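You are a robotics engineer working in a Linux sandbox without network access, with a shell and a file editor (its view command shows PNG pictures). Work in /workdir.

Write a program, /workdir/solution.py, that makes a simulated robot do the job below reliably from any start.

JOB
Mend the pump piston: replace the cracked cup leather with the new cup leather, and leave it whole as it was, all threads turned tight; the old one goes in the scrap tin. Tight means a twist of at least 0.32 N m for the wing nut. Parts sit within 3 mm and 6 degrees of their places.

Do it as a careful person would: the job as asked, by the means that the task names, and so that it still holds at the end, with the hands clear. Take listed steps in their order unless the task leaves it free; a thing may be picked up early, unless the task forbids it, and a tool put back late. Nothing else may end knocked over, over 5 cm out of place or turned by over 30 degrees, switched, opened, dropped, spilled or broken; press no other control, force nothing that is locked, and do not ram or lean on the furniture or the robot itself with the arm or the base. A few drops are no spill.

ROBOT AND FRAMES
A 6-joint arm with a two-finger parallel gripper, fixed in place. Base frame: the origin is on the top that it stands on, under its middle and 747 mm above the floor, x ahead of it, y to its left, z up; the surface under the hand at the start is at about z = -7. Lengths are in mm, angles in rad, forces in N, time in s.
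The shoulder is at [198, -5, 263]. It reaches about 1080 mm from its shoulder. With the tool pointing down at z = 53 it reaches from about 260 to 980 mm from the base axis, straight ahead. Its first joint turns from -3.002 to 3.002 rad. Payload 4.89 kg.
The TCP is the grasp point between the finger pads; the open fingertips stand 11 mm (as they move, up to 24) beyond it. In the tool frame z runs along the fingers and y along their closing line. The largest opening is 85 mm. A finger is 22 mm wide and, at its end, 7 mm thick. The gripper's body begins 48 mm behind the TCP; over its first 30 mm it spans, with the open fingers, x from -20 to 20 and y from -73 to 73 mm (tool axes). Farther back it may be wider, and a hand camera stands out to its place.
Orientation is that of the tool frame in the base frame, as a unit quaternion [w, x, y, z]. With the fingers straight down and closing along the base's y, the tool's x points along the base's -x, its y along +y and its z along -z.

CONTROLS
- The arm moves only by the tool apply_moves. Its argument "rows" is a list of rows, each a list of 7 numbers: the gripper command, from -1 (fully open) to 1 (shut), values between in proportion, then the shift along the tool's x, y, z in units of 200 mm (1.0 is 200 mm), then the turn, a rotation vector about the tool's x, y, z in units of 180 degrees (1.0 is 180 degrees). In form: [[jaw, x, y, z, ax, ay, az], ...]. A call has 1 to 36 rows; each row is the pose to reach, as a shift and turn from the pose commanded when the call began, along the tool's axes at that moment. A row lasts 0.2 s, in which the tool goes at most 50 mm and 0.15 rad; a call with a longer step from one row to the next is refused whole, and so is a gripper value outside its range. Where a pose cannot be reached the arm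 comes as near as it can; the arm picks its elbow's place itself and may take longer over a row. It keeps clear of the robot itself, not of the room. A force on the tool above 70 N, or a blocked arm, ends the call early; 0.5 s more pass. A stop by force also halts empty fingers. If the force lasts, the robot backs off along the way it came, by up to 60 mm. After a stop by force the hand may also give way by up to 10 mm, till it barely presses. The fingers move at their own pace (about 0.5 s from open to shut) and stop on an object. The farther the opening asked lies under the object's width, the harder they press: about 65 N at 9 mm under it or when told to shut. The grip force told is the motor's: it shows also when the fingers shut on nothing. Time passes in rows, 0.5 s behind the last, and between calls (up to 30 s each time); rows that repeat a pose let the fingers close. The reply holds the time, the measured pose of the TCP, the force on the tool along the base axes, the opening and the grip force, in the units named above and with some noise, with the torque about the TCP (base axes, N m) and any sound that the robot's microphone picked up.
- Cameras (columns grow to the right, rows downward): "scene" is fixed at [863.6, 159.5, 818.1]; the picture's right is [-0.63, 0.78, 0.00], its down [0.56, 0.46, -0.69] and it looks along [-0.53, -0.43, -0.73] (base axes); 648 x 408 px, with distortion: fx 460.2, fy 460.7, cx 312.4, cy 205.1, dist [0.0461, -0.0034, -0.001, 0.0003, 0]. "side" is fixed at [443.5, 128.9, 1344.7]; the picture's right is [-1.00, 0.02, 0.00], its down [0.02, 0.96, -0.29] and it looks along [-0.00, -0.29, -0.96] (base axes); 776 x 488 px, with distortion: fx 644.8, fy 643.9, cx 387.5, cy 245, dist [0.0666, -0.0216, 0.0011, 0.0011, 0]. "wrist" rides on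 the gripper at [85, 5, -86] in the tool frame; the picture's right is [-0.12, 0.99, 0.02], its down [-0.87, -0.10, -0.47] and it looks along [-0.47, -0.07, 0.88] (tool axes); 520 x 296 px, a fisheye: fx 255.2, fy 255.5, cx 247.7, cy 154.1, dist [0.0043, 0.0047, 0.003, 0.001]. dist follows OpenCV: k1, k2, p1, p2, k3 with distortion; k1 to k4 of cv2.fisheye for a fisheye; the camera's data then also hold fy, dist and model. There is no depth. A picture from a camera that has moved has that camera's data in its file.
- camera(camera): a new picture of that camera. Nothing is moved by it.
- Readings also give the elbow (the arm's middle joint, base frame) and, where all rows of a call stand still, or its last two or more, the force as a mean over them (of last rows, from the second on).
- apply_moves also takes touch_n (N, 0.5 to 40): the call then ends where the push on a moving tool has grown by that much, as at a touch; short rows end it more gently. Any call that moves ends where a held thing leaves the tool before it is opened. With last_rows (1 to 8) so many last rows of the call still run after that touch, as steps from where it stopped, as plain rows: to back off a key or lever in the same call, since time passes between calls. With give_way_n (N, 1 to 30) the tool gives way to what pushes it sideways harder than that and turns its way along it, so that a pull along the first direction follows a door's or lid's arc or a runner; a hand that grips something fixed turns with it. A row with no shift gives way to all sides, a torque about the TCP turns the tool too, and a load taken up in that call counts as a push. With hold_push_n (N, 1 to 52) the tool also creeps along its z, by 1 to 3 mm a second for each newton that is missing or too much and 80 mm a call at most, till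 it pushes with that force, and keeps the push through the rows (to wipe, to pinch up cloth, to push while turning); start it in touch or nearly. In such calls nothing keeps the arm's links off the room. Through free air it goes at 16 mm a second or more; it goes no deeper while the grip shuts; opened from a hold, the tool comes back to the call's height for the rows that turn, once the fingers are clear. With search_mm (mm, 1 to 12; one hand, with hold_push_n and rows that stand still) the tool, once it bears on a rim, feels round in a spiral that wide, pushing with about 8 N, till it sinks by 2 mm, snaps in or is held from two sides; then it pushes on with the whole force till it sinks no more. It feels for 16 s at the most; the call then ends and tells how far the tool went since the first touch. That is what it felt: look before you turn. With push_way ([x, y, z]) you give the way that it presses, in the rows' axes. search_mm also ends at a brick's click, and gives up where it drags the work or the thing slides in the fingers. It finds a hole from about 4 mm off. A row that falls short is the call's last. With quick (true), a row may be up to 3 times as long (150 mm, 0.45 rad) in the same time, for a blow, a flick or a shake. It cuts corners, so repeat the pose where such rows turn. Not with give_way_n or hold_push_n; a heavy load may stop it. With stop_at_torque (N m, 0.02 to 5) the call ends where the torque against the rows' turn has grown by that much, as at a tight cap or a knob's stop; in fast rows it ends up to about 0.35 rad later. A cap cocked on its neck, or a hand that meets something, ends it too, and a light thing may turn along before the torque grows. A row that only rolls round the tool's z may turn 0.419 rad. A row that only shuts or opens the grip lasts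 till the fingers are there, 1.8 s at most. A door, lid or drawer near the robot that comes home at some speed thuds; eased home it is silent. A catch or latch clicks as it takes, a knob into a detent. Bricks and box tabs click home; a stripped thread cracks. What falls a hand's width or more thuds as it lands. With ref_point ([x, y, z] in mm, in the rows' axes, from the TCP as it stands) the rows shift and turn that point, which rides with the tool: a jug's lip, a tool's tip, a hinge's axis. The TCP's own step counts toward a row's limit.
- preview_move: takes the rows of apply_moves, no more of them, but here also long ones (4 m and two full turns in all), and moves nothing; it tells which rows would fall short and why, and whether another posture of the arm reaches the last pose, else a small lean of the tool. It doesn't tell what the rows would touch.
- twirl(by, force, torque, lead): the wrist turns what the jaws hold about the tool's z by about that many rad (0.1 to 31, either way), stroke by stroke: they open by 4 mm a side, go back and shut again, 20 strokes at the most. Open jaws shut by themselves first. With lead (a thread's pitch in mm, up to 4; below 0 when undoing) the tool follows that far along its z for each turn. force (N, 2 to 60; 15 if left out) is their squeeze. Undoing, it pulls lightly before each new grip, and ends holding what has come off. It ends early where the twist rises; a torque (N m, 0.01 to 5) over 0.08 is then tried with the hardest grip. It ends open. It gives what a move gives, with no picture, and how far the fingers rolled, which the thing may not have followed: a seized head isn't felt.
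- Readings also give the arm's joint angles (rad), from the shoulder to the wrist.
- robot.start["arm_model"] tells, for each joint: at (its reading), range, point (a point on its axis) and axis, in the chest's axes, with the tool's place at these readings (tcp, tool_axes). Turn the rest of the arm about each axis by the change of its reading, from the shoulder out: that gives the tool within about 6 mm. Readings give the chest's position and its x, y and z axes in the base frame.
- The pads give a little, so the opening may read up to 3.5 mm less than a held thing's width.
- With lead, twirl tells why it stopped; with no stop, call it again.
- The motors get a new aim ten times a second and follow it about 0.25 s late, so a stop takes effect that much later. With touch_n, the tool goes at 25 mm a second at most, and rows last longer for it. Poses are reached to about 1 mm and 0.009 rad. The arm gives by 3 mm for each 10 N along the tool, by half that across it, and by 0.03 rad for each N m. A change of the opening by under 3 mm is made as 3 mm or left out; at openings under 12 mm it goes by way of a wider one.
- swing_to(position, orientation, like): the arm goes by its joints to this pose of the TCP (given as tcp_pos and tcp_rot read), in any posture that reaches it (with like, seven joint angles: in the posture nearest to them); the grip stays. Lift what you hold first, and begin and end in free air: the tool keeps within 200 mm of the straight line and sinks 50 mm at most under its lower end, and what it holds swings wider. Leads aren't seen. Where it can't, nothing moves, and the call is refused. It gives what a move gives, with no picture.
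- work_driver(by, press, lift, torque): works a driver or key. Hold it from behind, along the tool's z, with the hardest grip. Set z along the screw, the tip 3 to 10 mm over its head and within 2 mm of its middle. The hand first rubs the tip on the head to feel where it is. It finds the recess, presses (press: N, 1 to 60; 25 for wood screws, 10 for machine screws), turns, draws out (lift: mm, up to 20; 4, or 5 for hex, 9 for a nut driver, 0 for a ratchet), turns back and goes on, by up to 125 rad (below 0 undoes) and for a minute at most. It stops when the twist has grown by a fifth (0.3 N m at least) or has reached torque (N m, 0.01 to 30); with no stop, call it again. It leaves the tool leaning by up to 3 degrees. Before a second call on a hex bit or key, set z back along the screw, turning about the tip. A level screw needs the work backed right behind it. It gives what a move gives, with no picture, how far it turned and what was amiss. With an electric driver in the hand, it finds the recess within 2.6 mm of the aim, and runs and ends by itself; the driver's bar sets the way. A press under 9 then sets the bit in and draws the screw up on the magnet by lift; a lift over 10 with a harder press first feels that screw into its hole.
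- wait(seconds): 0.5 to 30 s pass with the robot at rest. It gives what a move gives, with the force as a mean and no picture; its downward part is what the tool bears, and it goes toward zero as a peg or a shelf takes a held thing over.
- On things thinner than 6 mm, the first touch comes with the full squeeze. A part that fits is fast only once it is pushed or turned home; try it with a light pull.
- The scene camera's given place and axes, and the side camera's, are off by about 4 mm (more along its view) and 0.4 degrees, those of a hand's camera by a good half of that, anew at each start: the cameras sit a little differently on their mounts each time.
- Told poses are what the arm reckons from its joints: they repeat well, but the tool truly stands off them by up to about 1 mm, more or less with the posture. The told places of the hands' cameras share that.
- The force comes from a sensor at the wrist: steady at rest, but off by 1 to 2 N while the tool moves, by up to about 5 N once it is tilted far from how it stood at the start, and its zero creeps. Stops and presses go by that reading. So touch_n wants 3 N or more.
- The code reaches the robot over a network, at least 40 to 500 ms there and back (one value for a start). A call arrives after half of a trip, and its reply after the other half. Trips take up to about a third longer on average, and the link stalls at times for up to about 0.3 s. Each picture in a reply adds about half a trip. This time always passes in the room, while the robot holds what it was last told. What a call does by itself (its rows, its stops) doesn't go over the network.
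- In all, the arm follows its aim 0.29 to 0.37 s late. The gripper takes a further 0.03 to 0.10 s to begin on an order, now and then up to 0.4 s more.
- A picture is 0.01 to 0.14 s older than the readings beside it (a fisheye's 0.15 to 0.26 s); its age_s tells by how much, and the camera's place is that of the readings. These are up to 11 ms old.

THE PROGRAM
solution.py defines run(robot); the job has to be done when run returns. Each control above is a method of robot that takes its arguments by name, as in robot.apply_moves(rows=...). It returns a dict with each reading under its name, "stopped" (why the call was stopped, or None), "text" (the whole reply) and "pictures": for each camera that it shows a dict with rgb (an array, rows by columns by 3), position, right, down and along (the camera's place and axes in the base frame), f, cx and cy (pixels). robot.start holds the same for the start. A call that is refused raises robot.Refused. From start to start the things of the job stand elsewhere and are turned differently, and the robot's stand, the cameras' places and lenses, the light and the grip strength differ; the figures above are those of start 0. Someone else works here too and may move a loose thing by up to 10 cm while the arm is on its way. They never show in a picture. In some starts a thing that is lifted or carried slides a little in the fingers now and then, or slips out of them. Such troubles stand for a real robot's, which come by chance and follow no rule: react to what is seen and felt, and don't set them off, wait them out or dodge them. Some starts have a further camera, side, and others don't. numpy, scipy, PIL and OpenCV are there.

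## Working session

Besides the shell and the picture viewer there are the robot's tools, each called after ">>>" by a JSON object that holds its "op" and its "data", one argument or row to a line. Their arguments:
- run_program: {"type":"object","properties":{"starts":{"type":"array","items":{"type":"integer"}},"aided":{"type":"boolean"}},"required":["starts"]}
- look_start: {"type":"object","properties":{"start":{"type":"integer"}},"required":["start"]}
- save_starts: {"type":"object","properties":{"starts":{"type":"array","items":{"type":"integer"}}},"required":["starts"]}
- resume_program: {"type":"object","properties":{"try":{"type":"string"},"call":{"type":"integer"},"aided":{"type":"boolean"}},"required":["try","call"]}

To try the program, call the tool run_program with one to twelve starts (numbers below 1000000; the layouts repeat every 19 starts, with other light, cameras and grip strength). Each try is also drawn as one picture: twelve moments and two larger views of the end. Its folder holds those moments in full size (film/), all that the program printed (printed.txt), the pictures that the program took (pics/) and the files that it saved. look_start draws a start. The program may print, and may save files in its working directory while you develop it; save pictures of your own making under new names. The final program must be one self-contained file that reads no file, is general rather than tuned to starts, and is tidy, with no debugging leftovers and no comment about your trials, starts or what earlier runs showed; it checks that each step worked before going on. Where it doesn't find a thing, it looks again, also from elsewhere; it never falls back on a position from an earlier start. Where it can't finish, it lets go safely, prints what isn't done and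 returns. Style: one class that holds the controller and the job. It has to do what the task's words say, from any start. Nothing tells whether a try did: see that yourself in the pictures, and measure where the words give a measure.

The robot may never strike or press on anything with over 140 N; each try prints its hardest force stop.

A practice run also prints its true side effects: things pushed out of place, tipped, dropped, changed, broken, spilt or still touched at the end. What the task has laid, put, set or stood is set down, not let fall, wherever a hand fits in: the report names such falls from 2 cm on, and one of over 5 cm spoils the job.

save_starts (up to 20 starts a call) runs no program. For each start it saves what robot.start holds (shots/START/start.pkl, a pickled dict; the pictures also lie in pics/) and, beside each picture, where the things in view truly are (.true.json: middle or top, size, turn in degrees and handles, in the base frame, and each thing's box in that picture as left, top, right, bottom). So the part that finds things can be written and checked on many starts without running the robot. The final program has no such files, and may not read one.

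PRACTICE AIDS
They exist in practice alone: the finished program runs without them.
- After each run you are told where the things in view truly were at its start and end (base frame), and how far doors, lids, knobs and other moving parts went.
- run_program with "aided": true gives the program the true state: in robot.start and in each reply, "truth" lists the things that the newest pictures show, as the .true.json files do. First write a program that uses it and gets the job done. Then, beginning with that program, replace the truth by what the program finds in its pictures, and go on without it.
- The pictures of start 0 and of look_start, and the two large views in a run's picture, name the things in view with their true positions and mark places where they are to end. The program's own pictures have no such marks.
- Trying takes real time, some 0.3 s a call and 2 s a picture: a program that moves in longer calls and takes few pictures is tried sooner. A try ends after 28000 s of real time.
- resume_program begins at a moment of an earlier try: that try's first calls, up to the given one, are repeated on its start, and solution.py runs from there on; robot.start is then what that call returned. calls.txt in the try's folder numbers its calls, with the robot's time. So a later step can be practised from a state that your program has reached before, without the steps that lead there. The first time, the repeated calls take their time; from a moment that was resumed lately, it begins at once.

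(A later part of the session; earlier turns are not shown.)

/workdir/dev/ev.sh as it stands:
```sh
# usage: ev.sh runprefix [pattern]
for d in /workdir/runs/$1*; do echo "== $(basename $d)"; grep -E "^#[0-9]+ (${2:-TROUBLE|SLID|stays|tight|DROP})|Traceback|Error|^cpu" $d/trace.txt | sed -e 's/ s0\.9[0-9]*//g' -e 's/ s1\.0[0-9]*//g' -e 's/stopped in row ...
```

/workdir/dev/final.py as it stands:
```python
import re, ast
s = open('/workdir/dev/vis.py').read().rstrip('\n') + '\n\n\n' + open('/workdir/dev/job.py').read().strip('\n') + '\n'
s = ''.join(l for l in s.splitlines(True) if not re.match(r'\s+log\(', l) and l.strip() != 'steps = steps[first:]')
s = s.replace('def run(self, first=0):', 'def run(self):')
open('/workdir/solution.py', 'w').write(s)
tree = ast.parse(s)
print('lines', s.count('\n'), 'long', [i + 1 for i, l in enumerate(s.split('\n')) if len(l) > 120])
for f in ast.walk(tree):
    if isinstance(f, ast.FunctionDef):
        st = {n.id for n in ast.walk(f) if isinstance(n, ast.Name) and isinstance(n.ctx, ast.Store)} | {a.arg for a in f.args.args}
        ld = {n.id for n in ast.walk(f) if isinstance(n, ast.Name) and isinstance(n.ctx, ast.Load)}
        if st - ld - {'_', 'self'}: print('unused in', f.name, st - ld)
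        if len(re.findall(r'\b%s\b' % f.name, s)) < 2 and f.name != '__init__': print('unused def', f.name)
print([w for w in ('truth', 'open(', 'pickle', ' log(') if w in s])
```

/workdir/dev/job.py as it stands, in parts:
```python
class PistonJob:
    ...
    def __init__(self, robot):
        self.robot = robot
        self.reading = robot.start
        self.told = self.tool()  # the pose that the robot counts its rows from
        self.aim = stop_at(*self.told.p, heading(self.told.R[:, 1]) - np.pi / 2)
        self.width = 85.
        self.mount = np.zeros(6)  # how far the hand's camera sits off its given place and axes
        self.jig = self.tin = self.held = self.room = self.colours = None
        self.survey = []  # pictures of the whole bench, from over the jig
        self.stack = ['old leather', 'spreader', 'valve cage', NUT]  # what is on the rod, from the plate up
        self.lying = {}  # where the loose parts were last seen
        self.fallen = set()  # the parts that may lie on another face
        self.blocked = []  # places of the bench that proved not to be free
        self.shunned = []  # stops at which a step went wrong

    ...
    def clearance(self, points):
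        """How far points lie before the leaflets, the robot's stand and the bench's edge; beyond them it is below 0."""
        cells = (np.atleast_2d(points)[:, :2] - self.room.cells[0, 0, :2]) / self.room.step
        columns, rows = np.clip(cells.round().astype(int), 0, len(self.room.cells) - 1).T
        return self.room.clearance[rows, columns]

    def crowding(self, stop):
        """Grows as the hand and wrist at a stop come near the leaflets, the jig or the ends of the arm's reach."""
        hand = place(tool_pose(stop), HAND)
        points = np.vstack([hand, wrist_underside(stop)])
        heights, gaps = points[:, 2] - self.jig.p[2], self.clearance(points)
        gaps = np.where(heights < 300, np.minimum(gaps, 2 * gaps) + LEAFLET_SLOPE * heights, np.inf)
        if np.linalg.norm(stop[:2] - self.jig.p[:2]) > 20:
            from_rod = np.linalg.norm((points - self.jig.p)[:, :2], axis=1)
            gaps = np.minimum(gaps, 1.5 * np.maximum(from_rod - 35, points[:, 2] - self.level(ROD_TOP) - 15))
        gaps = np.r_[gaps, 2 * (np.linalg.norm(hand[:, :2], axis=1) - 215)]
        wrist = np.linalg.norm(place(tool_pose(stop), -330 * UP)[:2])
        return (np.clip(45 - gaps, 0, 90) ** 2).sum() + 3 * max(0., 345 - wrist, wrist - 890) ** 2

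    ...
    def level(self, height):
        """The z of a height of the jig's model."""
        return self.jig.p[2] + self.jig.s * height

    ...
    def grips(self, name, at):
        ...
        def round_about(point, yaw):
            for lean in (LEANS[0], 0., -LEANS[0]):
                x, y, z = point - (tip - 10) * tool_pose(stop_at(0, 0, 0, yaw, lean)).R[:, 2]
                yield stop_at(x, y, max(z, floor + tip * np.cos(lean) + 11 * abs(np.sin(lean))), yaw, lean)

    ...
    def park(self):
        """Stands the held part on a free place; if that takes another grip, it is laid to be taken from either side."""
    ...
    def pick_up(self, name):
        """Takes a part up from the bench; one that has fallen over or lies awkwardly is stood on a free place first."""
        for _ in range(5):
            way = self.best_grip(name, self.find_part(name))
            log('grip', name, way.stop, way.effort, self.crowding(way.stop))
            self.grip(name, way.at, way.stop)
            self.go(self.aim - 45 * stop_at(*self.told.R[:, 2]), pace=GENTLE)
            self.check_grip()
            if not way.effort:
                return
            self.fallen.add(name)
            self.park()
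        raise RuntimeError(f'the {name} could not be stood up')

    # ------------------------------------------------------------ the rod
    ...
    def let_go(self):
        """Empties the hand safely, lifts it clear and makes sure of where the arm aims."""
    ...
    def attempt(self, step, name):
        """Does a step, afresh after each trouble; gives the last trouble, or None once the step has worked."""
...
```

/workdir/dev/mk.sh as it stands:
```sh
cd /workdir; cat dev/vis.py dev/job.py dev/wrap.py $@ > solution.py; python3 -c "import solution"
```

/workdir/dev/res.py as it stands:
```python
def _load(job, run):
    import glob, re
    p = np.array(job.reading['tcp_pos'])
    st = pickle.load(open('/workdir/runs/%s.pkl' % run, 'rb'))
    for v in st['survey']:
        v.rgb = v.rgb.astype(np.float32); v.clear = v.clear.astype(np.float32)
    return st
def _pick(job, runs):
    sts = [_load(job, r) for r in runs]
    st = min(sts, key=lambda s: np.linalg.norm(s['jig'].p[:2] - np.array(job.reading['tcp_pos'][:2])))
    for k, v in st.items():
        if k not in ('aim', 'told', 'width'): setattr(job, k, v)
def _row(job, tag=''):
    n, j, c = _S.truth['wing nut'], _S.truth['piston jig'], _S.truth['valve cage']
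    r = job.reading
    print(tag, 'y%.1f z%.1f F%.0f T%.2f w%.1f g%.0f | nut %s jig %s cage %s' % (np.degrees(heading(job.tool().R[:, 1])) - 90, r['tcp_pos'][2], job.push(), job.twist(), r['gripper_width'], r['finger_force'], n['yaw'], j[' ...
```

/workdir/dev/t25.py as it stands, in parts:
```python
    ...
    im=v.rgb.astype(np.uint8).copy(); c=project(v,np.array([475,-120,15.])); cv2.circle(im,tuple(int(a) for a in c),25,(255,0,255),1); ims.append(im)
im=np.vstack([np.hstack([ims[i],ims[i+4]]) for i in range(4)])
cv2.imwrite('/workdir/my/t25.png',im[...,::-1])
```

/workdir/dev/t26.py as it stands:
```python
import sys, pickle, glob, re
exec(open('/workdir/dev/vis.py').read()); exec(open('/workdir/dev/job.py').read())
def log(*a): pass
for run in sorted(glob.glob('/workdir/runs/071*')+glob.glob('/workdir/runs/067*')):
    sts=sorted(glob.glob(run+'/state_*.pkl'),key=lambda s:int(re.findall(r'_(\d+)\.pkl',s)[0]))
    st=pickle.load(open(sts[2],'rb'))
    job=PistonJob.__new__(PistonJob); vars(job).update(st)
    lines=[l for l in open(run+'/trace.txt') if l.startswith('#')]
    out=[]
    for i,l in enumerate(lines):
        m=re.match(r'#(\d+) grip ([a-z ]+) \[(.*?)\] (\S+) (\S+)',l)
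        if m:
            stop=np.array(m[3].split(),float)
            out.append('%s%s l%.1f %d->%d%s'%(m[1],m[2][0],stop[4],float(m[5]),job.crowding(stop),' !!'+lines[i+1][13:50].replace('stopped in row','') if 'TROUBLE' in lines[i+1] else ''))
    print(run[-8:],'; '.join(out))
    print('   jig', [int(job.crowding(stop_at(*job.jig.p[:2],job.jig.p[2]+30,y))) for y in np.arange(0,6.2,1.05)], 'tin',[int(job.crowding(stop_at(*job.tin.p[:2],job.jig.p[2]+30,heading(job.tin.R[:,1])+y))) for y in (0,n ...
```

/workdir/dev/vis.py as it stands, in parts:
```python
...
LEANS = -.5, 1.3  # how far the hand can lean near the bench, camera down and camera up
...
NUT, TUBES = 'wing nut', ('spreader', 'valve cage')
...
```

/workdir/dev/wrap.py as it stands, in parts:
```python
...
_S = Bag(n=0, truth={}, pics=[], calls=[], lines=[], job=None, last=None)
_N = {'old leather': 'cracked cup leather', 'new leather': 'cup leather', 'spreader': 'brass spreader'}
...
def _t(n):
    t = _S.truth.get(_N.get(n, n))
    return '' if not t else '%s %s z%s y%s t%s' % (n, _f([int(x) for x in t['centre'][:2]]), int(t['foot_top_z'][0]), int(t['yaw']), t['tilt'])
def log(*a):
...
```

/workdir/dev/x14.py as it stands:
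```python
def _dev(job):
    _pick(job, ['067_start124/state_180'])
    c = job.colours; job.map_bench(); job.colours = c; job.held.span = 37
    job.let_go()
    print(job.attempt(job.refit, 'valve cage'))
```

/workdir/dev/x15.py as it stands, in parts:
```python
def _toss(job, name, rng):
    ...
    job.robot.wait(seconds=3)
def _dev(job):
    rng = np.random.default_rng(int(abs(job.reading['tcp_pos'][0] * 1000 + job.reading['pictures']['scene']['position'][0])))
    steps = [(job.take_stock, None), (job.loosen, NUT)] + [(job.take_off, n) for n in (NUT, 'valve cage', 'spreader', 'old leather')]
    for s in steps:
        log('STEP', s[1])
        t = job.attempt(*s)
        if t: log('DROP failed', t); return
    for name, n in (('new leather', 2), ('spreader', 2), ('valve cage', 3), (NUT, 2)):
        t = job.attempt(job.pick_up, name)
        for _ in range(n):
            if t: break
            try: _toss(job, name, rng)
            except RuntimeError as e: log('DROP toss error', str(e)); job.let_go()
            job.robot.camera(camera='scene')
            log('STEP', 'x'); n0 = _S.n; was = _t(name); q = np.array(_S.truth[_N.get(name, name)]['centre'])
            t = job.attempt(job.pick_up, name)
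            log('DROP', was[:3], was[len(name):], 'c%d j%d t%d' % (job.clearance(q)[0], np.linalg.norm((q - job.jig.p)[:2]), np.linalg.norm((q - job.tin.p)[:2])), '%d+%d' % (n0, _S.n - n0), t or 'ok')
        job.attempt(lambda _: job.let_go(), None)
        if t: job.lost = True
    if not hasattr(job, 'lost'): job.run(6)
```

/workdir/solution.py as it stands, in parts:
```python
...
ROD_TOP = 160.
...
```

```bash
cd /workdir; cp dev/final_v1.py solution.py; W=150 sh dev/ev.sh 072 "TROUBLE|SLID|tight"; tail -5 runs/072_start139/trace.txt | cut -c1-220
```

```text
== 072_start132
#113 TROUBLE the spreader clings to the part under it spreader | spreader [197 511] z85 y-46 t0
#154 SLID 0.56 0.68
#320 tight [0.03 0.04 0.04] 25 [0.03 0.05 0.05 0.05 0.05 0.04 0.05 0.04 0.04 0.04 0.04 0.05] | piston jig [199 514] z-2 y-52 t0 | wing nut [199 514] z
#356 tight [0.04 0.04 0.04] 25 [0.05 0.04 0.04 0.05 0.03 0.06 0.05 0.03 0.05 0.06 0.05 0.03] | piston jig [200 515] z-2 y-52 t0 | wing nut [200 515] z
#390 tight [0.05 0.05 0.06] 23 [0.12 0.12 0.14 0.17 0.22 0.29 0.34 0.43 0.50 0.58 0.69 0.81] | piston jig [199 515] z-2 y-54 t0 | wing nut [199 515] z
cpu 26
== 072_start133
#296 tight [0.04 0.04 0.04] 18 [0.04 0.04 0.05 0.04 0.03 0.03 0.05 0.05 0.03 0.05 0.04 0.05] | piston jig [517 -308] z-7 y141 t0 | wing nut [517 -308]
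#332 tight [0.06 0.05 0.05] 25 [0.06 0.04 0.06 0.06 0.06 0.04 0.06 0.06 0.06 0.06 0.06 -0.03] | piston jig [517 -308] z-7 y141 t0 | wing nut [517 -308
#367 tight [-0.05 0.06 0.08] 24 [0.14 0.14 0.16 0.17 0.21 0.23 0.31 0.36 0.49 0.58 0.69 0.80] | piston jig [518 -308] z-7 y140 t0 | wing nut [518 -308
cpu 27
== 072_start134
#313 tight [0.04 0.04 0.04] 30 [0.03 0.03 0.03 0.05 0.03 0.04 0.03 0.03 0.05 0.03 0.03 0.03] | piston jig [410 -191] z-9 y-69 t0 | wing nut [410 -191]
#349 tight [0.03 0.01 0.03] 25 [0.03 0.03 0.03 0.04 0.05 0.03 0.03 0.04 0.06 0.04 0.04 0.05] | piston jig [410 -191] z-9 y-69 t0 | wing nut [410 -191]
#377 tight [0.06 0.05 0.06] 17 [0.08 0.10 0.16 0.19 0.26 0.32 0.39 0.41 0.57 0.63 0.81 0.91] | piston jig [409 -190] z-9 y-70 t0 | wing nut [409 -190]
cpu 26
== 072_start135
#280 tight [0.05 0.07 0.04] 24 [0.06 0.05 0.06 0.05 0.06 0.05 0.06 0.06 0.06 0.06 0.06 0.05] | piston jig [521 -303] z-3 y-138 t0 | wing nut [521 -303
#317 tight [0.05 0.05 0.04] 26 [0.04 0.05 0.04 0.04 0.05 0.05 0.04 0.06 0.04 0.04 0.06 0.05] | piston jig [522 -303] z-3 y-138 t0 | wing nut [522 -303
#349 tight [0.06 0.07 0.08] 21 [0.12 0.15 0.15 0.15 0.20 0.25 0.31 0.38 0.47 0.59 0.70 0.82] | piston jig [523 -304] z-3 y-138 t0 | wing nut [523 -304
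cpu 25
== 072_start136
#126 SLID 0.43 0.61
#296 tight [0.05 0.07 0.07] 13 [0.05 0.07 0.07 0.06 0.05 0.06 0.06 0.06 0.06 0.06 0.06 0.05] | piston jig [230 -488] z-1 y-165 t0 | wing nut [230 -488
#333 tight [0.07 0.06 0.08] 26 [0.06 0.06 0.06 0.07 0.05 0.04 0.06 0.06 0.06 0.05 0.07 0.06] | piston jig [230 -488] z-1 y-165 t0 | wing nut [230 -488
#375 tight [0.05 0.06 0.06] 31 [0.12 0.10 0.14 0.14 0.24 0.27 0.35 0.43 0.53 0.57 0.73 0.87] | piston jig [230 -488] z-1 y-165 t0 | wing nut [230 -488
cpu 27
== 072_start137
#281 tight [0.03 0.02 0.03] 12 [0.00 0.03 0.02 0.03 0.03 0.02 0.03 0.03 0.02 0.03 0.05 0.04] | piston jig [507 -274] z-8 y-154 t0 | wing nut [507 -274
#317 tight [0.01 0.03 0.04] 25 [0.05 0.02 0.05 0.04 0.03 0.04 0.03 0.05 0.01 0.04 0.02 0.02] | piston jig [506 -274] z-8 y-154 t0 | wing nut [506 -274
#353 tight [0.05 0.05 0.05] 25 [0.03 0.06 0.04 0.05 0.05 0.05 0.03 0.05 0.04 0.03 0.05 0.05] | piston jig [506 -274] z-8 y-154 t0 | wing nut [506 -274
#384 tight [0.04 0.04 0.04] 20 [0.09 0.13 0.17 0.20 0.23 0.31 0.36 0.40 0.50 0.63 0.71 0.81] | piston jig [506 -274] z-8 y-154 t0 | wing nut [506 -274
cpu 25
== 072_start138
#142 SLID 0.43 0.52
#305 tight [0.03 0.03 0.03] 24 [0.03 0.02 0.02 0.04 0.03 0.03 0.04 0.03 0.03 0.04 0.03 0.04] | piston jig [332 -463] z-7 y-103 t0 | wing nut [332 -463
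#341 tight [0.03 0.03 0.03] 25 [0.03 0.04 0.03 0.04 0.04 0.04 0.06 0.06 0.07 0.07 0.05 0.08] | piston jig [331 -463] z-7 y-103 t0 | wing nut [331 -463
#368 tight [0.09 0.09 0.10] 16 [0.11 0.13 0.15 0.17 0.23 0.26 0.35 0.43 0.49 0.62 0.71 0.84] | piston jig [331 -463] z-7 y-104 t0 | wing nut [331 -463
cpu 25
== 072_start139
#136 SLID 0.58 0.68
#290 tight [0.03 0.04 0.04] 17 [0.04 0.02 0.04 0.03 0.02 0.03 0.03 0.03 0.04 0.06 0.03 0.04] | piston jig [464 -395] z-5 y-159 t0 | wing nut [553 -245
#327 tight [0.04 0.03 0.03] 26 [0.04 0.03 0.02 0.01 0.02 0.02 0.02 0.04 0.03 0.05 0.04 0.04] | piston jig [464 -395] z-5 y-159 t0 | wing nut [553 -245
#359 tight [0.05 0.03 0.05] 21 [0.08 0.10 0.09 0.18 0.23 0.26 0.34 0.40 0.46 0.52 0.65 0.77] | piston jig [464 -395] z-5 y-159 t0 | wing nut [553 -245
cpu 25
== 072_start140
#94 SLID -0.02 0.63
#117 TROUBLE the spreader clings to the part under it spreader | spreader [459 -272] z81 y-175 t0
#158 SLID 0.61 0.73
#311 tight [0.03 0.03 0.04] 26 [0.03 0.06 0.04 0.04 0.03 0.03 0.03 0.03 0.02 0.03 0.03 0.04] | piston jig [459 -271] z-4 y-173 t0 | wing nut [459 -271
#347 tight [0.05 0.04 0.06] 25 [0.05 0.05 0.07 0.05 0.05 0.05 0.06 0.07 0.05 0.07 0.09 0.08] | piston jig [459 -271] z-4 y-173 t0 | wing nut [459 -271
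#377 tight [0.11 0.10 0.13] 19 [0.13 0.13 0.13 0.16 0.17 0.24 0.34 0.43 0.50 0.56 0.66 0.74] | piston jig [459 -270] z-4 y-174 t0 | wing nut [459 -270
cpu 26
== 072_start141
#119 TROUBLE the held thing left the tool; the commanded pose is now the measured one spreader | spreader [155 515] z79 y-138 t0
#141 TROUBLE the held thing left the tool; the commanded pose is now the measured one spreader | spreader [110 719] z-18 y140 t90
#377 tight [0.04 0.03 0.04] 31 [0.03 0.03 0.03 0.04 0.04 0.04 0.03 0.02 0.04 0.03 0.03 0.06] | piston jig [154 516] z-8 y-137 t0 | wing nut [154 516] 
#413 tight [0.05 0.02 0.03] 25 [0.03 0.03 0.02 0.01 0.03 0.02 0.03 0.01 0.01 0.02 0.02 0.02] | piston jig [154 516] z-8 y-137 t0 | wing nut [154 516] 
#452 tight [0.04 0.04 0.06] 28 [0.13 0.14 0.17 0.22 0.27 0.33 0.43 0.45 0.59 0.62 0.79 0.92] | piston jig [154 516] z-8 y-137 t0 | wing nut [154 516] 
cpu 45
== 072_start142
#111 TROUBLE the spreader clings to the part under it spreader | spreader [501 -219] z79 y121 t0
#152 SLID 0.68 0.78
#170 SLID 0.10 0.57
#215 TROUBLE the held thing left the tool; the commanded pose is now the measured one spreader | spreader [502 -59] z-6 y111 t0
#352 tight [0.02 0.02 0.03] 31 [0.03 0.03 0.02 0.03 0.03 0.04 0.03 0.02 0.03 0.03 0.04 0.03] | piston jig [501 -214] z-6 y118 t0 | wing nut [501 -214]
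#388 tight [0.04 0.03 0.04] 25 [0.03 0.03 0.04 0.04 0.04 0.03 0.03 0.03 0.02 0.03 0.03 0.03] | piston jig [501 -214] z-6 y118 t0 | wing nut [501 -214]
#428 tight [0.03 0.02 0.03] 29 [0.10 0.08 0.13 0.16 0.21 0.25 0.32 0.38 0.48 0.57 0.66 0.77] | piston jig [501 -212] z-6 y116 t0 | wing nut [501 -212]
cpu 28
== 072_start143
#276 tight [0.06 0.06 0.06] 13 [0.06 0.06 0.06 0.06 0.05 0.04 0.06 0.05 0.05 0.06 0.04 0.06] | piston jig [166 -489] z-3 y-27 t0 | wing nut [166 -489]
#320 tight [0.03 0.02 0.03] 33 [0.09 0.11 0.11 0.18 0.15 0.26 0.29 0.39 0.46 0.59 0.70 0.74] | piston jig [165 -489] z-3 y-28 t0 | wing nut [165 -489]
cpu 24
   365 t763 let_go r2 p[464.9 -396.9 203.4] y-260.5 j-2.75 F[-0.66 0.59 -0.60] T[-0.08 -0.09 -0.02] w84.7 g0  
   366 t764 let_go r1 p[464.9 -396.9 203.4] y-260.5 j-2.75 F[-0.65 0.60 -0.60] T[-0.06 -0.10 -0.02] w84.7 g0  
   367 t766 rise r3 p[465.0 -396.7 215.8] y-260.5 j-2.75 F[-0.96 0.59 -0.66] T[-0.07 -0.14 -0.01] w84.7 g0  
   368 t767 rise r5 p[464.9 -396.9 320.7] y-260.5 j-2.75 F[-0.97 0.82 -0.23] T[-0.08 -0.09 -0.01] w84.7 g0  
cpu 25
```

View /workdir/runs/072_start139/film.png

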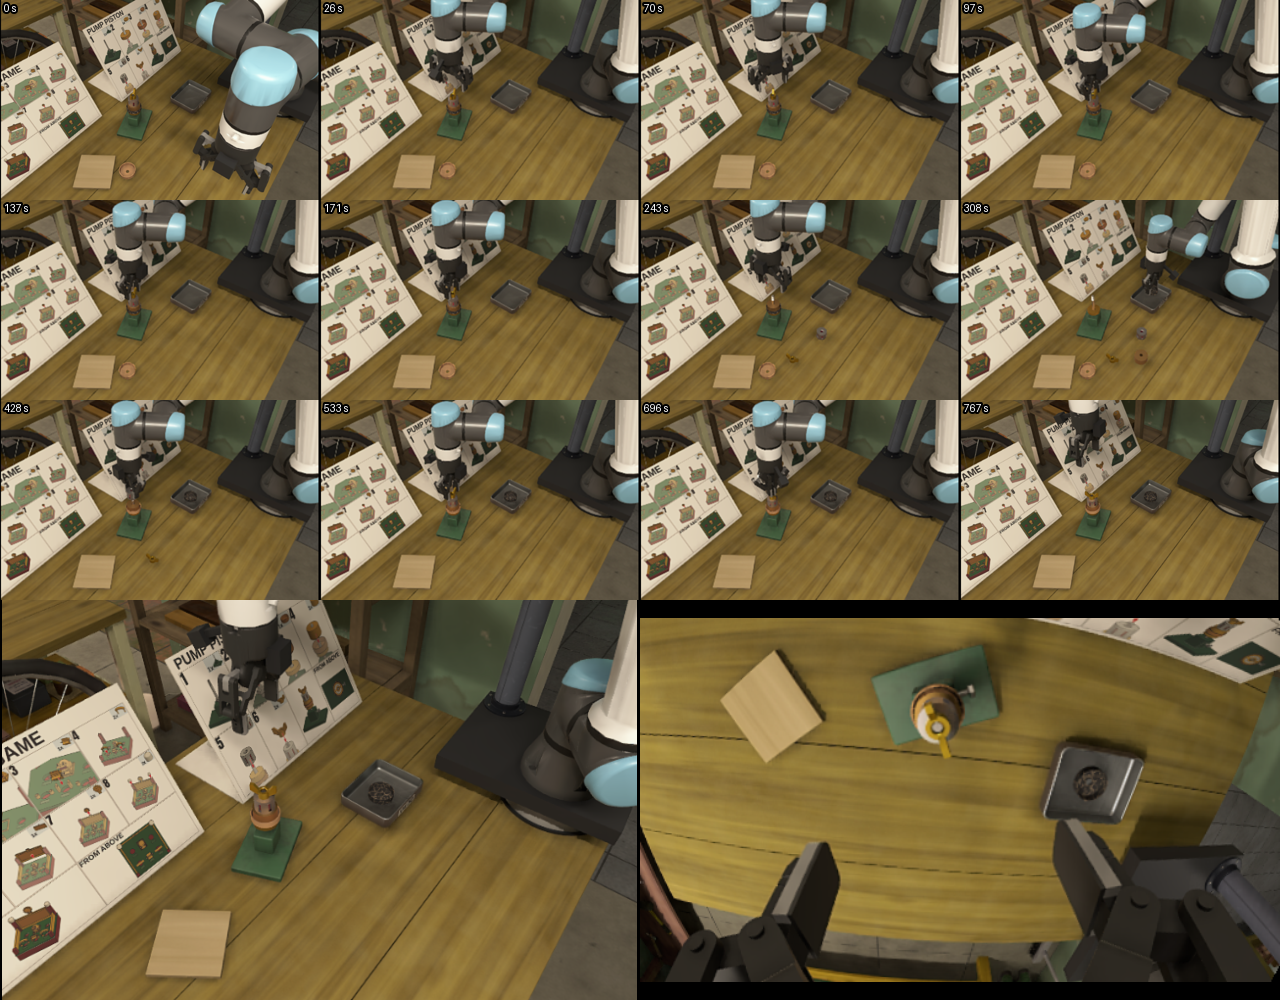

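```bash
cd /workdir; grep -h "STEP 9" runs/072_start133/trace.txt runs/072_start138/trace.txt runs/072_start134/trace.txt| cut -c1-40; python3 - <<'E'
import re
s=open('dev/x15.py').read()
s=s[:s.index('def _dev')]
names=[]
for r in ('072_start133','072_start138','072_start134'):
    n=[l for l in open('runs/%s/trace.txt'%r) if 'STEP 9' in l][0].split()[0][1:]
    names.append('%s/state_%s'%(r,n))
s+='''def _dev(job):
    _pick(job, %r)
    rng = np.random.default_rng(int(abs(job.reading['tcp_pos'][0] * 1000)) + 1)
    name = NUT
    t = job.attempt(job.pick_up, name)
    for _ in range(7):
        if t: break
        try: _toss(job, name, rng)
        except RuntimeError as e: log('DROP toss error', str(e)); job.let_go()
        job.robot.camera(camera='scene')
        log('STEP', 'x'); n0 = _S.n; was = _t(name); q = np.array(_S.truth[_N.get(name, name)]['centre'])
        t = job.attempt(job.pick_up, name)
        log('DROP', was[:3], was[len(name):], 'c%%d j%%d t%%d' %% (job.clearance(q)[0], np.linalg.norm((q - job.jig.p)[:2]), np.linalg.norm((q - job.tin.p)[:2])), '%%d+%%d' %% (n0, _S.n - n0), t or 'ok')
    job.attempt(lambda _: job.let_go(), None)
''' % names
open('dev/x16.py','w').write(s)
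E
sh dev/mk.sh dev/res.py dev/x16.py
```

```text
#212 STEP 9 put the wing nut on
#212 STEP 9 put the wing nut on
#217 STEP 9 put the wing nut on
```

>>> {"op": "resume_program", "data": {
  "try": "072_start133",
  "call": 212,
  "aided": true
}}

```text
start 133: the program ran to its end; ended at 1049 s after 224 calls; force stops 0; side effects: none; picture: runs/073_start133/film.png
truly, at the start (base frame, mm): piston jig middle [516.0, -309.0, 70.0], turned 141.0 degrees; piston plate middle [516.0, -309.0, 74.0], turned 141.0 degrees; cup leather middle [686.0, -249.0, 10.0], turned 169.0 degrees; brass spreader middle [516.0, -309.0, 95.0], turned 141.0 degrees; valve cage middle [516.0, -309.0, 122.0], turned 141.0 degrees; wing nut middle [516.0, -309.0, 149.0], turned 141.0 degrees; cracked cup leather middle [516.0, -309.0, 86.0], turned 141.0 degrees; scrap tin top [289.0, -255.0, -3.0], turned 163.0 degrees; pump piston leaflet middle [324.0, -544.0, 137.0], turned -175.0 degrees; scrap tin middle [289.0, -255.0, 8.0], turned 163.0 degrees
truly, at the end (base frame, mm): piston jig middle [517.0, -309.0, 70.0], turned 142.0 degrees; piston plate middle [517.0, -309.0, 74.0], turned 142.0 degrees; cup leather middle [516.0, -309.0, 86.0], turned 141.0 degrees; brass spreader middle [517.0, -308.0, 95.0], turned 143.0 degrees; valve cage middle [517.0, -308.0, 122.0], turned 147.0 degrees; wing nut middle [457.0, -144.0, 6.0], turned -179.0 degrees; cracked cup leather middle [291.0, -252.0, 5.0], turned 138.0 degrees; scrap tin top [291.0, -251.0, -3.0], turned 163.0 degrees; scrap tin middle [291.0, -251.0, 8.0], turned 163.0 degrees; spares board middle [729.0, -259.0, -2.0], turned -150.0 degrees; pump piston leaflet middle [324.0,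 -544.0, 137.0], turned -175.0 degrees
```

>>> {"op": "resume_program", "data": {
  "try": "072_start138",
  "call": 212,
  "aided": true
}}

```text
start 138: the program ran to its end; ended at 2847 s after 753 calls; force stops 0; side effects: none; picture: runs/074_start138/film.png
truly, at the start (base frame, mm): piston jig middle [336.0, -464.0, 69.0], turned -103.0 degrees; piston plate middle [336.0, -464.0, 73.0], turned -103.0 degrees; cup leather middle [309.0, -248.0, 1.0], turned -104.0 degrees; brass spreader middle [336.0, -464.0, 94.0], turned -103.0 degrees; valve cage middle [336.0, -464.0, 121.0], turned -103.0 degrees; wing nut middle [336.0, -464.0, 147.0], turned -103.0 degrees; cracked cup leather middle [336.0, -464.0, 85.0], turned -103.0 degrees; scrap tin top [229.0, -668.0, -3.0], turned -107.0 degrees; frog game leaflet middle [607.0, -158.0, 122.0], turned -90.0 degrees
truly, at the end (base frame, mm): piston jig middle [334.0, -463.0, 69.0], turned -103.0 degrees; piston plate middle [334.0, -464.0, 73.0], turned -103.0 degrees; cup leather middle [334.0, -464.0, 85.0], turned -104.0 degrees; brass spreader middle [334.0, -463.0, 94.0], turned -103.0 degrees; valve cage middle [334.0, -463.0, 121.0], turned -103.0 degrees; wing nut middle [158.0, -389.0, 2.0], turned -164.0 degrees; cracked cup leather middle [226.0, -668.0, 4.0], turned 9.0 degrees; scrap tin top [229.0, -669.0, -3.0], turned -108.0 degrees; spares board middle [186.0, -270.0, -2.0], turned -83.0 degrees; scrap tin middle [229.0, -669.0, 7.0], turned -108.0 degrees
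```

```bash
cd /workdir; cp dev/final_v1.py solution.py; W=120 sh dev/ev.sh 073 "TROUBLE|DROP"; W=135 sh dev/ev.sh 074 "TROUBLE|DROP|grip |set down" | head -44
```

```text
== 073_start133
#40 DROP win  [279 -348] z-12 y108 t120 c94 j241 t94 17+23 ok
#86 DROP win  [602 -127] z-7 y126 t90 c302 j199 t336 48+38 ok
#106 DROP win  [416 -138] z-7 y-41 t0 c292 j197 t171 94+12 ok
#107 DROP toss error the held thing left the tool; the commanded pose is now the measured one
#120 DROP win  [470 -105] z-7 y21 t0 c325 j207 t233 112+8 ok
#121 DROP toss error the held thing left the tool; the commanded pose is now the measured one
#154 DROP win  [448 -148] z-7 y85 t0 c280 j173 t190 126+28 ok
#174 DROP win  [427 -74] z-7 y61 t0 c324 j250 t226 162+12 ok
#216 DROP win  [473 -128] z-7 y121 t90 c300 j184 t221 182+34 ok
cpu 353
== 074_start138
#4 grip wing nut [170.3 -403.3 23.0 -0.70 0.00 0.00] 0.00 0.00 | wing nut [170 -404] z-7 y-130 t0
#33 grip wing nut [377.3 -178.2 18.0 -1.26 -0.50 0.00] 5.36 617.5 | wing nut [382 -190] z-13 y-162 t120
#42 set down wing nut True 5.33 4.19 1.30 | wing nut [165 -412] z-1 y-163 t17
#48 grip wing nut [166.5 -416.6 22.5 -1.27 0.00 0.00] 0.00 0.00 | wing nut [166 -417] z-7 y-163 t0
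#52 DROP win  [382 -190] z-13 y-162 t120 c130 j276 t502 16+36 ok
#77 grip wing nut [301.9 -602.6 19.4 -1.83 0.50 0.00] 9.00 0.00 | wing nut [302 -603] z-7 y165 t90
#79 TROUBLE the fingers met something over the wing nut wing nut | wing nut [302 -603] z-7 y164 t90
#90 grip wing nut [303.8 -596.3 18.9 -1.85 0.00 0.00] 5.67 3572.6 | wing nut [302 -603] z-7 y164 t90
#99 set down wing nut True -0.76 10.3 1.30 | wing nut [166 -414] z-3 y164 t16
#105 grip wing nut [165.5 -419.6 22.9 -1.82 0.00 0.00] 0.00 0.00 | wing nut [165 -420] z-7 y166 t0
#109 DROP win  [302 -603] z-7 y165 t90 c190 j144 t97 61+48 ok
#138 grip wing nut [68.0 -583.9 15.8 0.50 0.00 0.00] 8.44 0.00 | wing nut [72 -581] z-13 y-61 t120
#146 set down wing nut True -0.93 9.75 1.30 | wing nut [161 -406] z-6 y-152 t46
#152 grip wing nut [149.4 -384.9 15.8 -1.06 0.00 0.00] 8.32 0.00 | wing nut [152 -391] z-13 y-151 t120
#160 set down wing nut True -0.34 9.36 1.30 | wing nut [161 -406] z-5 y-151 t46
#166 grip wing nut [149.4 -385.0 15.3 -1.07 0.00 0.00] 8.35 0.00 | wing nut [152 -391] z-13 y-151 t120
#174 set down wing nut True 3.17 6.55 1.30 | wing nut [162 -406] z-4 y-152 t46
#180 grip wing nut [150.0 -385.6 15.1 -1.07 0.00 0.00] 8.36 0.00 | wing nut [153 -391] z-13 y-151 t120
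#188 set down wing nut True -3.89 12.8 1.30 | wing nut [162 -407] z-5 y-152 t46
#194 grip wing nut [150.5 -386.8 15.2 -1.07 0.00 0.00] 8.39 0.00 | wing nut [153 -392] z-13 y-151 t120
#202 set down wing nut True -1.73 11.0 1.30 | wing nut [162 -407] z-4 y-151 t46
#204 TROUBLE the wing nut could not be stood up wing nut | wing nut [153 -391] z-13 y-152 t120
#216 grip wing nut [150.6 -385.3 16.5 -1.09 0.00 0.00] 8.28 0.00 | wing nut [153 -391] z-13 y-152 t120
#224 set down wing nut True -2.87 11.7 1.30 | wing nut [162 -406] z-6 y-153 t46
#230 grip wing nut [151.9 -384.8 15.7 -1.08 0.00 0.00] 8.23 0.00 | wing nut [154 -390] z-13 y-152 t120
#238 set down wing nut True -2.09 11.2 1.30 | wing nut [162 -406] z-5 y-152 t46
#244 grip wing nut [151.1 -384.9 16.1 -1.08 0.00 0.00] 8.16 0.00 | wing nut [154 -391] z-13 y-152 t120
#252 set down wing nut True 0.81 8.81 1.30 | wing nut [161 -405] z-4 y-152 t46
#258 grip wing nut [150.7 -384.4 15.9 -1.09 0.00 0.00] 8.48 0.00 | wing nut [153 -390] z-13 y-152 t120
#266 set down wing nut True 1.84 7.68 1.30 | wing nut [161 -404] z-4 y-153 t46
#272 grip wing nut [150.6 -383.6 15.9 -1.09 0.00 0.00] 8.42 0.00 | wing nut [153 -389] z-13 y-153 t120
#280 set down wing nut True 1.63 7.59 1.30 | wing nut [161 -405] z-4 y-153 t46
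#282 TROUBLE the wing nut could not be stood up wing nut | wing nut [153 -389] z-13 y-153 t120
#294 grip wing nut [150.5 -383.4 16.3 -1.10 0.00 0.00] 8.23 0.00 | wing nut [153 -389] z-13 y-153 t120
#302 set down wing nut True -1.56 11.0 1.30 | wing nut [161 -406] z-4 y-153 t46
#308 grip wing nut [151.3 -385.0 16.4 -1.11 0.00 0.00] 8.31 0.00 | wing nut [154 -391] z-13 y-154 t120
#316 set down wing nut True -1.16 10.1 1.30 | wing nut [161 -405] z-5 y-154 t46
#322 grip wing nut [151.3 -384.1 16.0 -1.12 0.00 0.00] 8.40 0.00 | wing nut [154 -390] z-13 y-154 t120
#330 set down wing nut True -1.24 10.9 1.30 | wing nut [162 -406] z-4 y-154 t46
#336 grip wing nut [151.7 -384.7 16.2 -1.14 0.00 0.00] 8.29 0.00 | wing nut [154 -391] z-13 y-156 t120
#344 set down wing nut True -5.10 14.2 1.30 | wing nut [163 -407] z-6 y-156 t46
#350 grip wing nut [153.5 -385.1 15.8 -1.15 0.00 0.00] 8.29 0.00 | wing nut [156 -391] z-13 y-156 t120
#358 set down wing nut True -4.82 14.0 1.30 | wing nut [162 -406] z-5 y-156 t46
```

```bash
cd /workdir; python3 - <<'E'
j=open('dev/job.py').read()
def rep(s,a,b):
    assert s.count(a)==1,(s.count(a),a); return s.replace(a,b)
j=rep(j,"for lean in (LEANS[0], 0., -LEANS[0]):","for lean in np.linspace(LEANS[0], -LEANS[0], 5):")
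j=rep(j,'''            self.fallen.add(name)
            self.park()
''','''            self.fallen.add(name)
            self.blocked.append(way.at.p)
            self.park()
''')
j=rep(j,"# places of the bench that proved not to be free","# places of the bench that proved unfit to put a part on")
open('dev/job.py','w').write(j)
s=open('dev/x16.py').read()
s=s.replace("_pick(job, [","_pick(job, ['074_start138/state_204']) #").replace("range(7)","range(4)")
open('dev/x17.py','w').write(s)
E
sh dev/mk.sh dev/res.py dev/x17.py; head -3 runs/074_start138/calls.txt | cut -c1-100; wc -l runs/074_start138/calls.txt
```

```text
1 2.7 s apply_moves
2 8.7 s apply_moves
3 11.3 s apply_moves
965 runs/074_start138/calls.txt
```

>>> {"op": "resume_program", "data": {
  "try": "074_start138",
  "call": 416,
  "aided": true
}}

```text
start 138: the program ran to its end; ended at 1909 s after 227 calls; force stops 0; side effects: none; picture: runs/075_start138/film.png
truly, at the start (base frame, mm): piston jig middle [336.0, -464.0, 69.0], turned -103.0 degrees; piston plate middle [336.0, -464.0, 73.0], turned -103.0 degrees; cup leather middle [309.0, -248.0, 1.0], turned -104.0 degrees; brass spreader middle [336.0, -464.0, 94.0], turned -103.0 degrees; valve cage middle [336.0, -464.0, 121.0], turned -103.0 degrees; wing nut middle [336.0, -464.0, 147.0], turned -103.0 degrees; cracked cup leather middle [336.0, -464.0, 85.0], turned -103.0 degrees; scrap tin top [229.0, -668.0, -3.0], turned -107.0 degrees; frog game leaflet middle [607.0, -158.0, 122.0], turned -90.0 degrees
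truly, at the end (base frame, mm): piston jig middle [334.0, -463.0, 69.0], turned -103.0 degrees; piston plate middle [334.0, -464.0, 73.0], turned -103.0 degrees; cup leather middle [334.0, -464.0, 85.0], turned -104.0 degrees; brass spreader middle [334.0, -463.0, 94.0], turned -103.0 degrees; valve cage middle [334.0, -463.0, 121.0], turned -103.0 degrees; wing nut middle [398.0, -199.0, 5.0], turned 109.0 degrees; cracked cup leather middle [228.0, -667.0, 4.0], turned 9.0 degrees; scrap tin top [230.0, -666.0, -3.0], turned -109.0 degrees; frog game leaflet middle [607.0, -158.0, 122.0], turned -90.0 degrees; spares board middle [185.0, -266.0, -2.0], turned -82.0 degrees
```

```bash
cd /workdir; cp dev/final_v1.py solution.py; W=125 sh dev/ev.sh 075 "TROUBLE|DROP|grip |set down" | head -30
```

```text
== 075_start138
#4 grip wing nut [149.4 -382.9 17.8 -1.08 -0.25 0.00] 6.82 741.4 | wing nut [153 -391] z-13 y-152 t120
#12 set down wing nut True 10.4 7.01 1.30 | wing nut [162 -509] z3 y-152 t32
#18 grip wing nut [168.9 -519.5 22.6 -1.03 0.00 0.00] 0.00 0.00 | wing nut [169 -520] z-7 y-149 t0
#34 grip wing nut [246.1 -345.4 19.4 0.59 -0.50 0.00] 5.31 0.00 | wing nut [256 -339] z-13 y124 t120
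#36 TROUBLE the fingers met something over the wing nut wing nut | wing nut [256 -339] z-13 y124 t120
#47 grip wing nut [245.8 -345.6 18.7 0.57 -0.50 0.00] 5.15 0.00 | wing nut [256 -339] z-13 y124 t120
#49 TROUBLE the fingers met something over the wing nut wing nut | wing nut [256 -339] z-13 y124 t120
#60 grip wing nut [245.9 -345.5 18.3 0.58 -0.50 0.00] 5.30 0.00 | wing nut [256 -339] z-13 y124 t120
#62 TROUBLE the fingers met something over the wing nut wing nut | wing nut [256 -339] z-13 y124 t120
#73 grip wing nut [250.7 -342.4 15.7 0.58 0.00 0.00] 8.47 0.00 | wing nut [256 -339] z-13 y124 t120
#75 TROUBLE the fingers met something over the wing nut wing nut | wing nut [256 -339] z-13 y124 t120
#86 grip wing nut [245.8 -345.5 18.6 0.57 -0.50 0.00] 5.17 0.00 | wing nut [256 -339] z-13 y124 t120
#95 set down wing nut True 14.0 4.11 1.30 | wing nut [163 -512] z4 y31 t18
#100 set down wing nut True 22.1 4.35 1.30 | wing nut [101 -587] z13 y61 t17
#105 set down wing nut True 32.6 4.92 1.30 | wing nut [383 -635] z24 y-59 t17
#107 TROUBLE the arm fell short wing nut | wing nut [87 -753] z46 y62 t27
#114 set down wing nut True 18.2 5.55 1.30 | wing nut [391 -292] z10 y1 t17
#119 set down wing nut True 4.60 5.52 1.30 | wing nut [398 -197] z-4 y-29 t16
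#130 grip wing nut [395.4 -203.3 23.3 -2.05 0.00 0.00] 0.00 0.00 | wing nut [396 -204] z-7 y-28 t0
#134 DROP win  [256 -339] z-13 y124 t120 c236 j146 t331 30+104 ok
#147 grip wing nut [224.7 -500.2 17.7 0.79 -0.50 0.00] 5.27 0.00 | wing nut [233 -492] z-13 y-45 t120
#156 set down wing nut True 5.90 4.41 1.30 | wing nut [400 -198] z-2 y134 t17
#162 grip wing nut [395.0 -201.1 22.9 0.78 0.00 0.00] 0.00 0.00 | wing nut [396 -202] z-7 y135 t0
#166 DROP win  [233 -492] z-13 y-45 t120 c266 j105 t177 143+23 ok
#183 grip wing nut [202.2 -517.3 23.0 -1.10 0.00 0.00] 0.00 0.00 | wing nut [202 -518] z-7 y27 t0
#187 DROP win  [202 -518] z-7 y27 t0 c295 j143 t153 175+12 ok
#200 grip wing nut [401.3 -563.1 17.8 1.40 -0.50 0.00] 5.35 0.00 | wing nut [403 -552] z-13 y-10 t120
#209 set down wing nut True 6.60 4.02 1.30 | wing nut [400 -197] z-2 y140 t16
#215 grip wing nut [395.4 -201.1 22.6 0.86 0.00 0.00] 0.00 0.00 | wing nut [396 -202] z-7 y139 t0
```

```bash
cd /workdir; grep DROP runs/075_start138/trace.txt | tail -1; python3 - <<'E'
j=open('dev/job.py').read()
def rep(s,a,b):
    assert s.count(a)==1,(s.count(a),a); return s.replace(a,b)
j=rep(j,'''        if np.linalg.norm(stop[:2] - self.jig.p[:2]) > 20:
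            from_rod = np.linalg.norm((points - self.jig.p)[:, :2], axis=1)
            gaps = np.minimum(gaps, 1.5 * np.maximum(from_rod - 35, points[:, 2] - self.level(ROD_TOP) - 15))
''','''        things = [(self.jig, 35, ROD_TOP + 10), (self.tin, 75, 10)] + [(at, 15, 15) for at in self.lying.values()]
        for thing, radius, height in things:
            if np.linalg.norm(stop[:2] - thing.p[:2]) > 30:
                apart = np.linalg.norm((points - thing.p)[:, :2], axis=1)
                gaps = np.minimum(gaps, 1.5 * np.maximum(apart - radius, heights - height))
''')
j=rep(j,"come near the leaflets, the jig or the ends of the arm's reach.","come near other things or the ends of the arm's reach.")
open('dev/job.py','w').write(j)
E
python3 dev/t26.py | grep -E "129|130|tin \[[1-9]|jig \[[1-9]" | cut -c1-420; python3 dev/final.py; cp solution.py dev/final_v2.py; wc -l solution.py; grep -n "log(\|print(\|first" solution.py | head -20; tail -32 solution.py
```

```text
#219 DROP win  [403 -552] z-13 y-10 t120 c95 j112 t209 196+23 ok
   jig [0, 0, 0, 0, 0, 0] tin [429, 429]
start129 159n l0.0 0->0; 188n l-0.5 332->5314; 207n l0.0 0->0; 236n l-0.5 0->0 !!the fingers met something over the ne; 249n l0.3 616->607; 265s l0.0 0->0; 294s l-0.5 0->0; 328s l0.5 0->185; 359s l0.0 0->0; 388s l0.0 0->0; 405v l0.0 0->0; 435v l-0.5 2707->3242; 450v l0.0 0->0; 480v l-0.5 358->30453 !! 11: the arm was blocke; 506v l0.0 0->12792; 534v l-0.5 0->0; 548v l0.0 0->0; 577v l0.0 0->0; 593w l0.0 0->0; 622w l-0
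   jig [0, 0, 0, 0, 0, 0] tin [4886, 4886]
start130 147n l0.0 0->0; 162n l0.0 0->0; 178n l0.0 0->0; 198n l0.0 0->0; 214s l0.0 0->0; 243s l0.0 0->0; 273s l0.0 3->4458; 289v l0.0 0->0; 318v l-0.5 34->74; 345v l0.5 1->1; 371v l-0.5 0->365; 385v l0.0 0->0; 414v l0.0 0->0; 443v l0.0 0->0; 459w l0.0 0->0; 493w l-0.5 0->0; 508w l0.0 0->0; 537w l0.5 0->0; 552w l0.0 0->0; 568n l0.0 0->0; 587s l0.0 0->0; 606v l0.0 0->0; 630w l0.0 0->0
   jig [0, 0, 0, 0, 0, 0] tin [18, 18]
lines 1429 long []
[]
1429 solution.py
23:SWING_LIMIT = 1.72  # of the first joint near the bench; beyond it the upper arm meets the robot's stand
93:    """The angle of the arm's first joint with the tool upright over a point."""
411:    r, g, b = np.moveaxis(np.log(rgb / np.maximum(count, 1)[..., None] + 6), -1, 0)
576:            first = 0 if rolls and not path else 1
577:            path += [(row, self.width) for row in np.linspace(here, stop, count + 1)[first:]]
677:        first, last = moved(self.aim, way[0, 2] - self.aim[2]), moved(goal, way[-1, 2] - goal[2])
678:        self.go(first, *way, last, goal, width=width, rest=1, pace=GENTLE if self.held else BRISK)
704:        first = zero + way * np.clip(way * (self.aim[3] - zero), -ROLL_LIMIT, ROLL_LIMIT - span)
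706:        for yaw in first + way * step * np.arange(count):
802:        light = top.light * (top.light < np.log(225))
865:        """Those peaks of a map of the bench where a part may lie, the likeliest first."""
1098:        """Takes a part up from the bench; one that has fallen over or lies awkwardly is stood on a free place first."""
1254:        first = self.wrist_zero(self.jig.p) + ROLL_LIMIT - .1
1256:            goal = self.over_rod_end(first)
1262:            if self.go(*[self.carrying(foot + a * PITCH / (2 * np.pi) * UP, first + a) for a in turns],
1264:                self.go(*[self.carrying(foot, yaw) for yaw in np.linspace(self.aim[3], first, 42)])
1293:        while the nut runs freely, and one that resists from the first is backed off.
1418:                print(f'Stopped: {trouble}. Not done: ' + '; '.join(step[0] for step in steps) + '.')
                if trouble:
                    self.let_go()
                    if name:
                        self.see_jig(name)
                step(name)
                return None
            except (RuntimeError, self.robot.Refused) as error:
                trouble = str(error) or 'a call was refused'
                self.shunned.append(self.aim)
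        return trouble

    def run(self):
        steps = [('find the things', self.take_stock, None), ('loosen the wing nut', self.loosen, NUT)]
        steps += [(f'take the {name} off', self.take_off, name) for name in (NUT, 'valve cage', 'spreader')]
        steps += [('put the old leather in the scrap tin', self.take_off, 'old leather')]
        steps += [(f'put the {name} on', self.refit, name) for name in ('new leather', 'spreader', 'valve cage', NUT)]
        steps += [('tighten the wing nut', self.tighten, NUT)]
        while steps:
            trouble = self.attempt(*steps[0][1:])
            if trouble:
                print(f'Stopped: {trouble}. Not done: ' + '; '.join(step[0] for step in steps) + '.')
                break
            steps.pop(0)
        self.attempt(self.stand_clear, None)

    def stand_clear(self, _):
        self.let_go()
        self.rise(320.)


def run(robot):
    PistonJob(robot).run()
```

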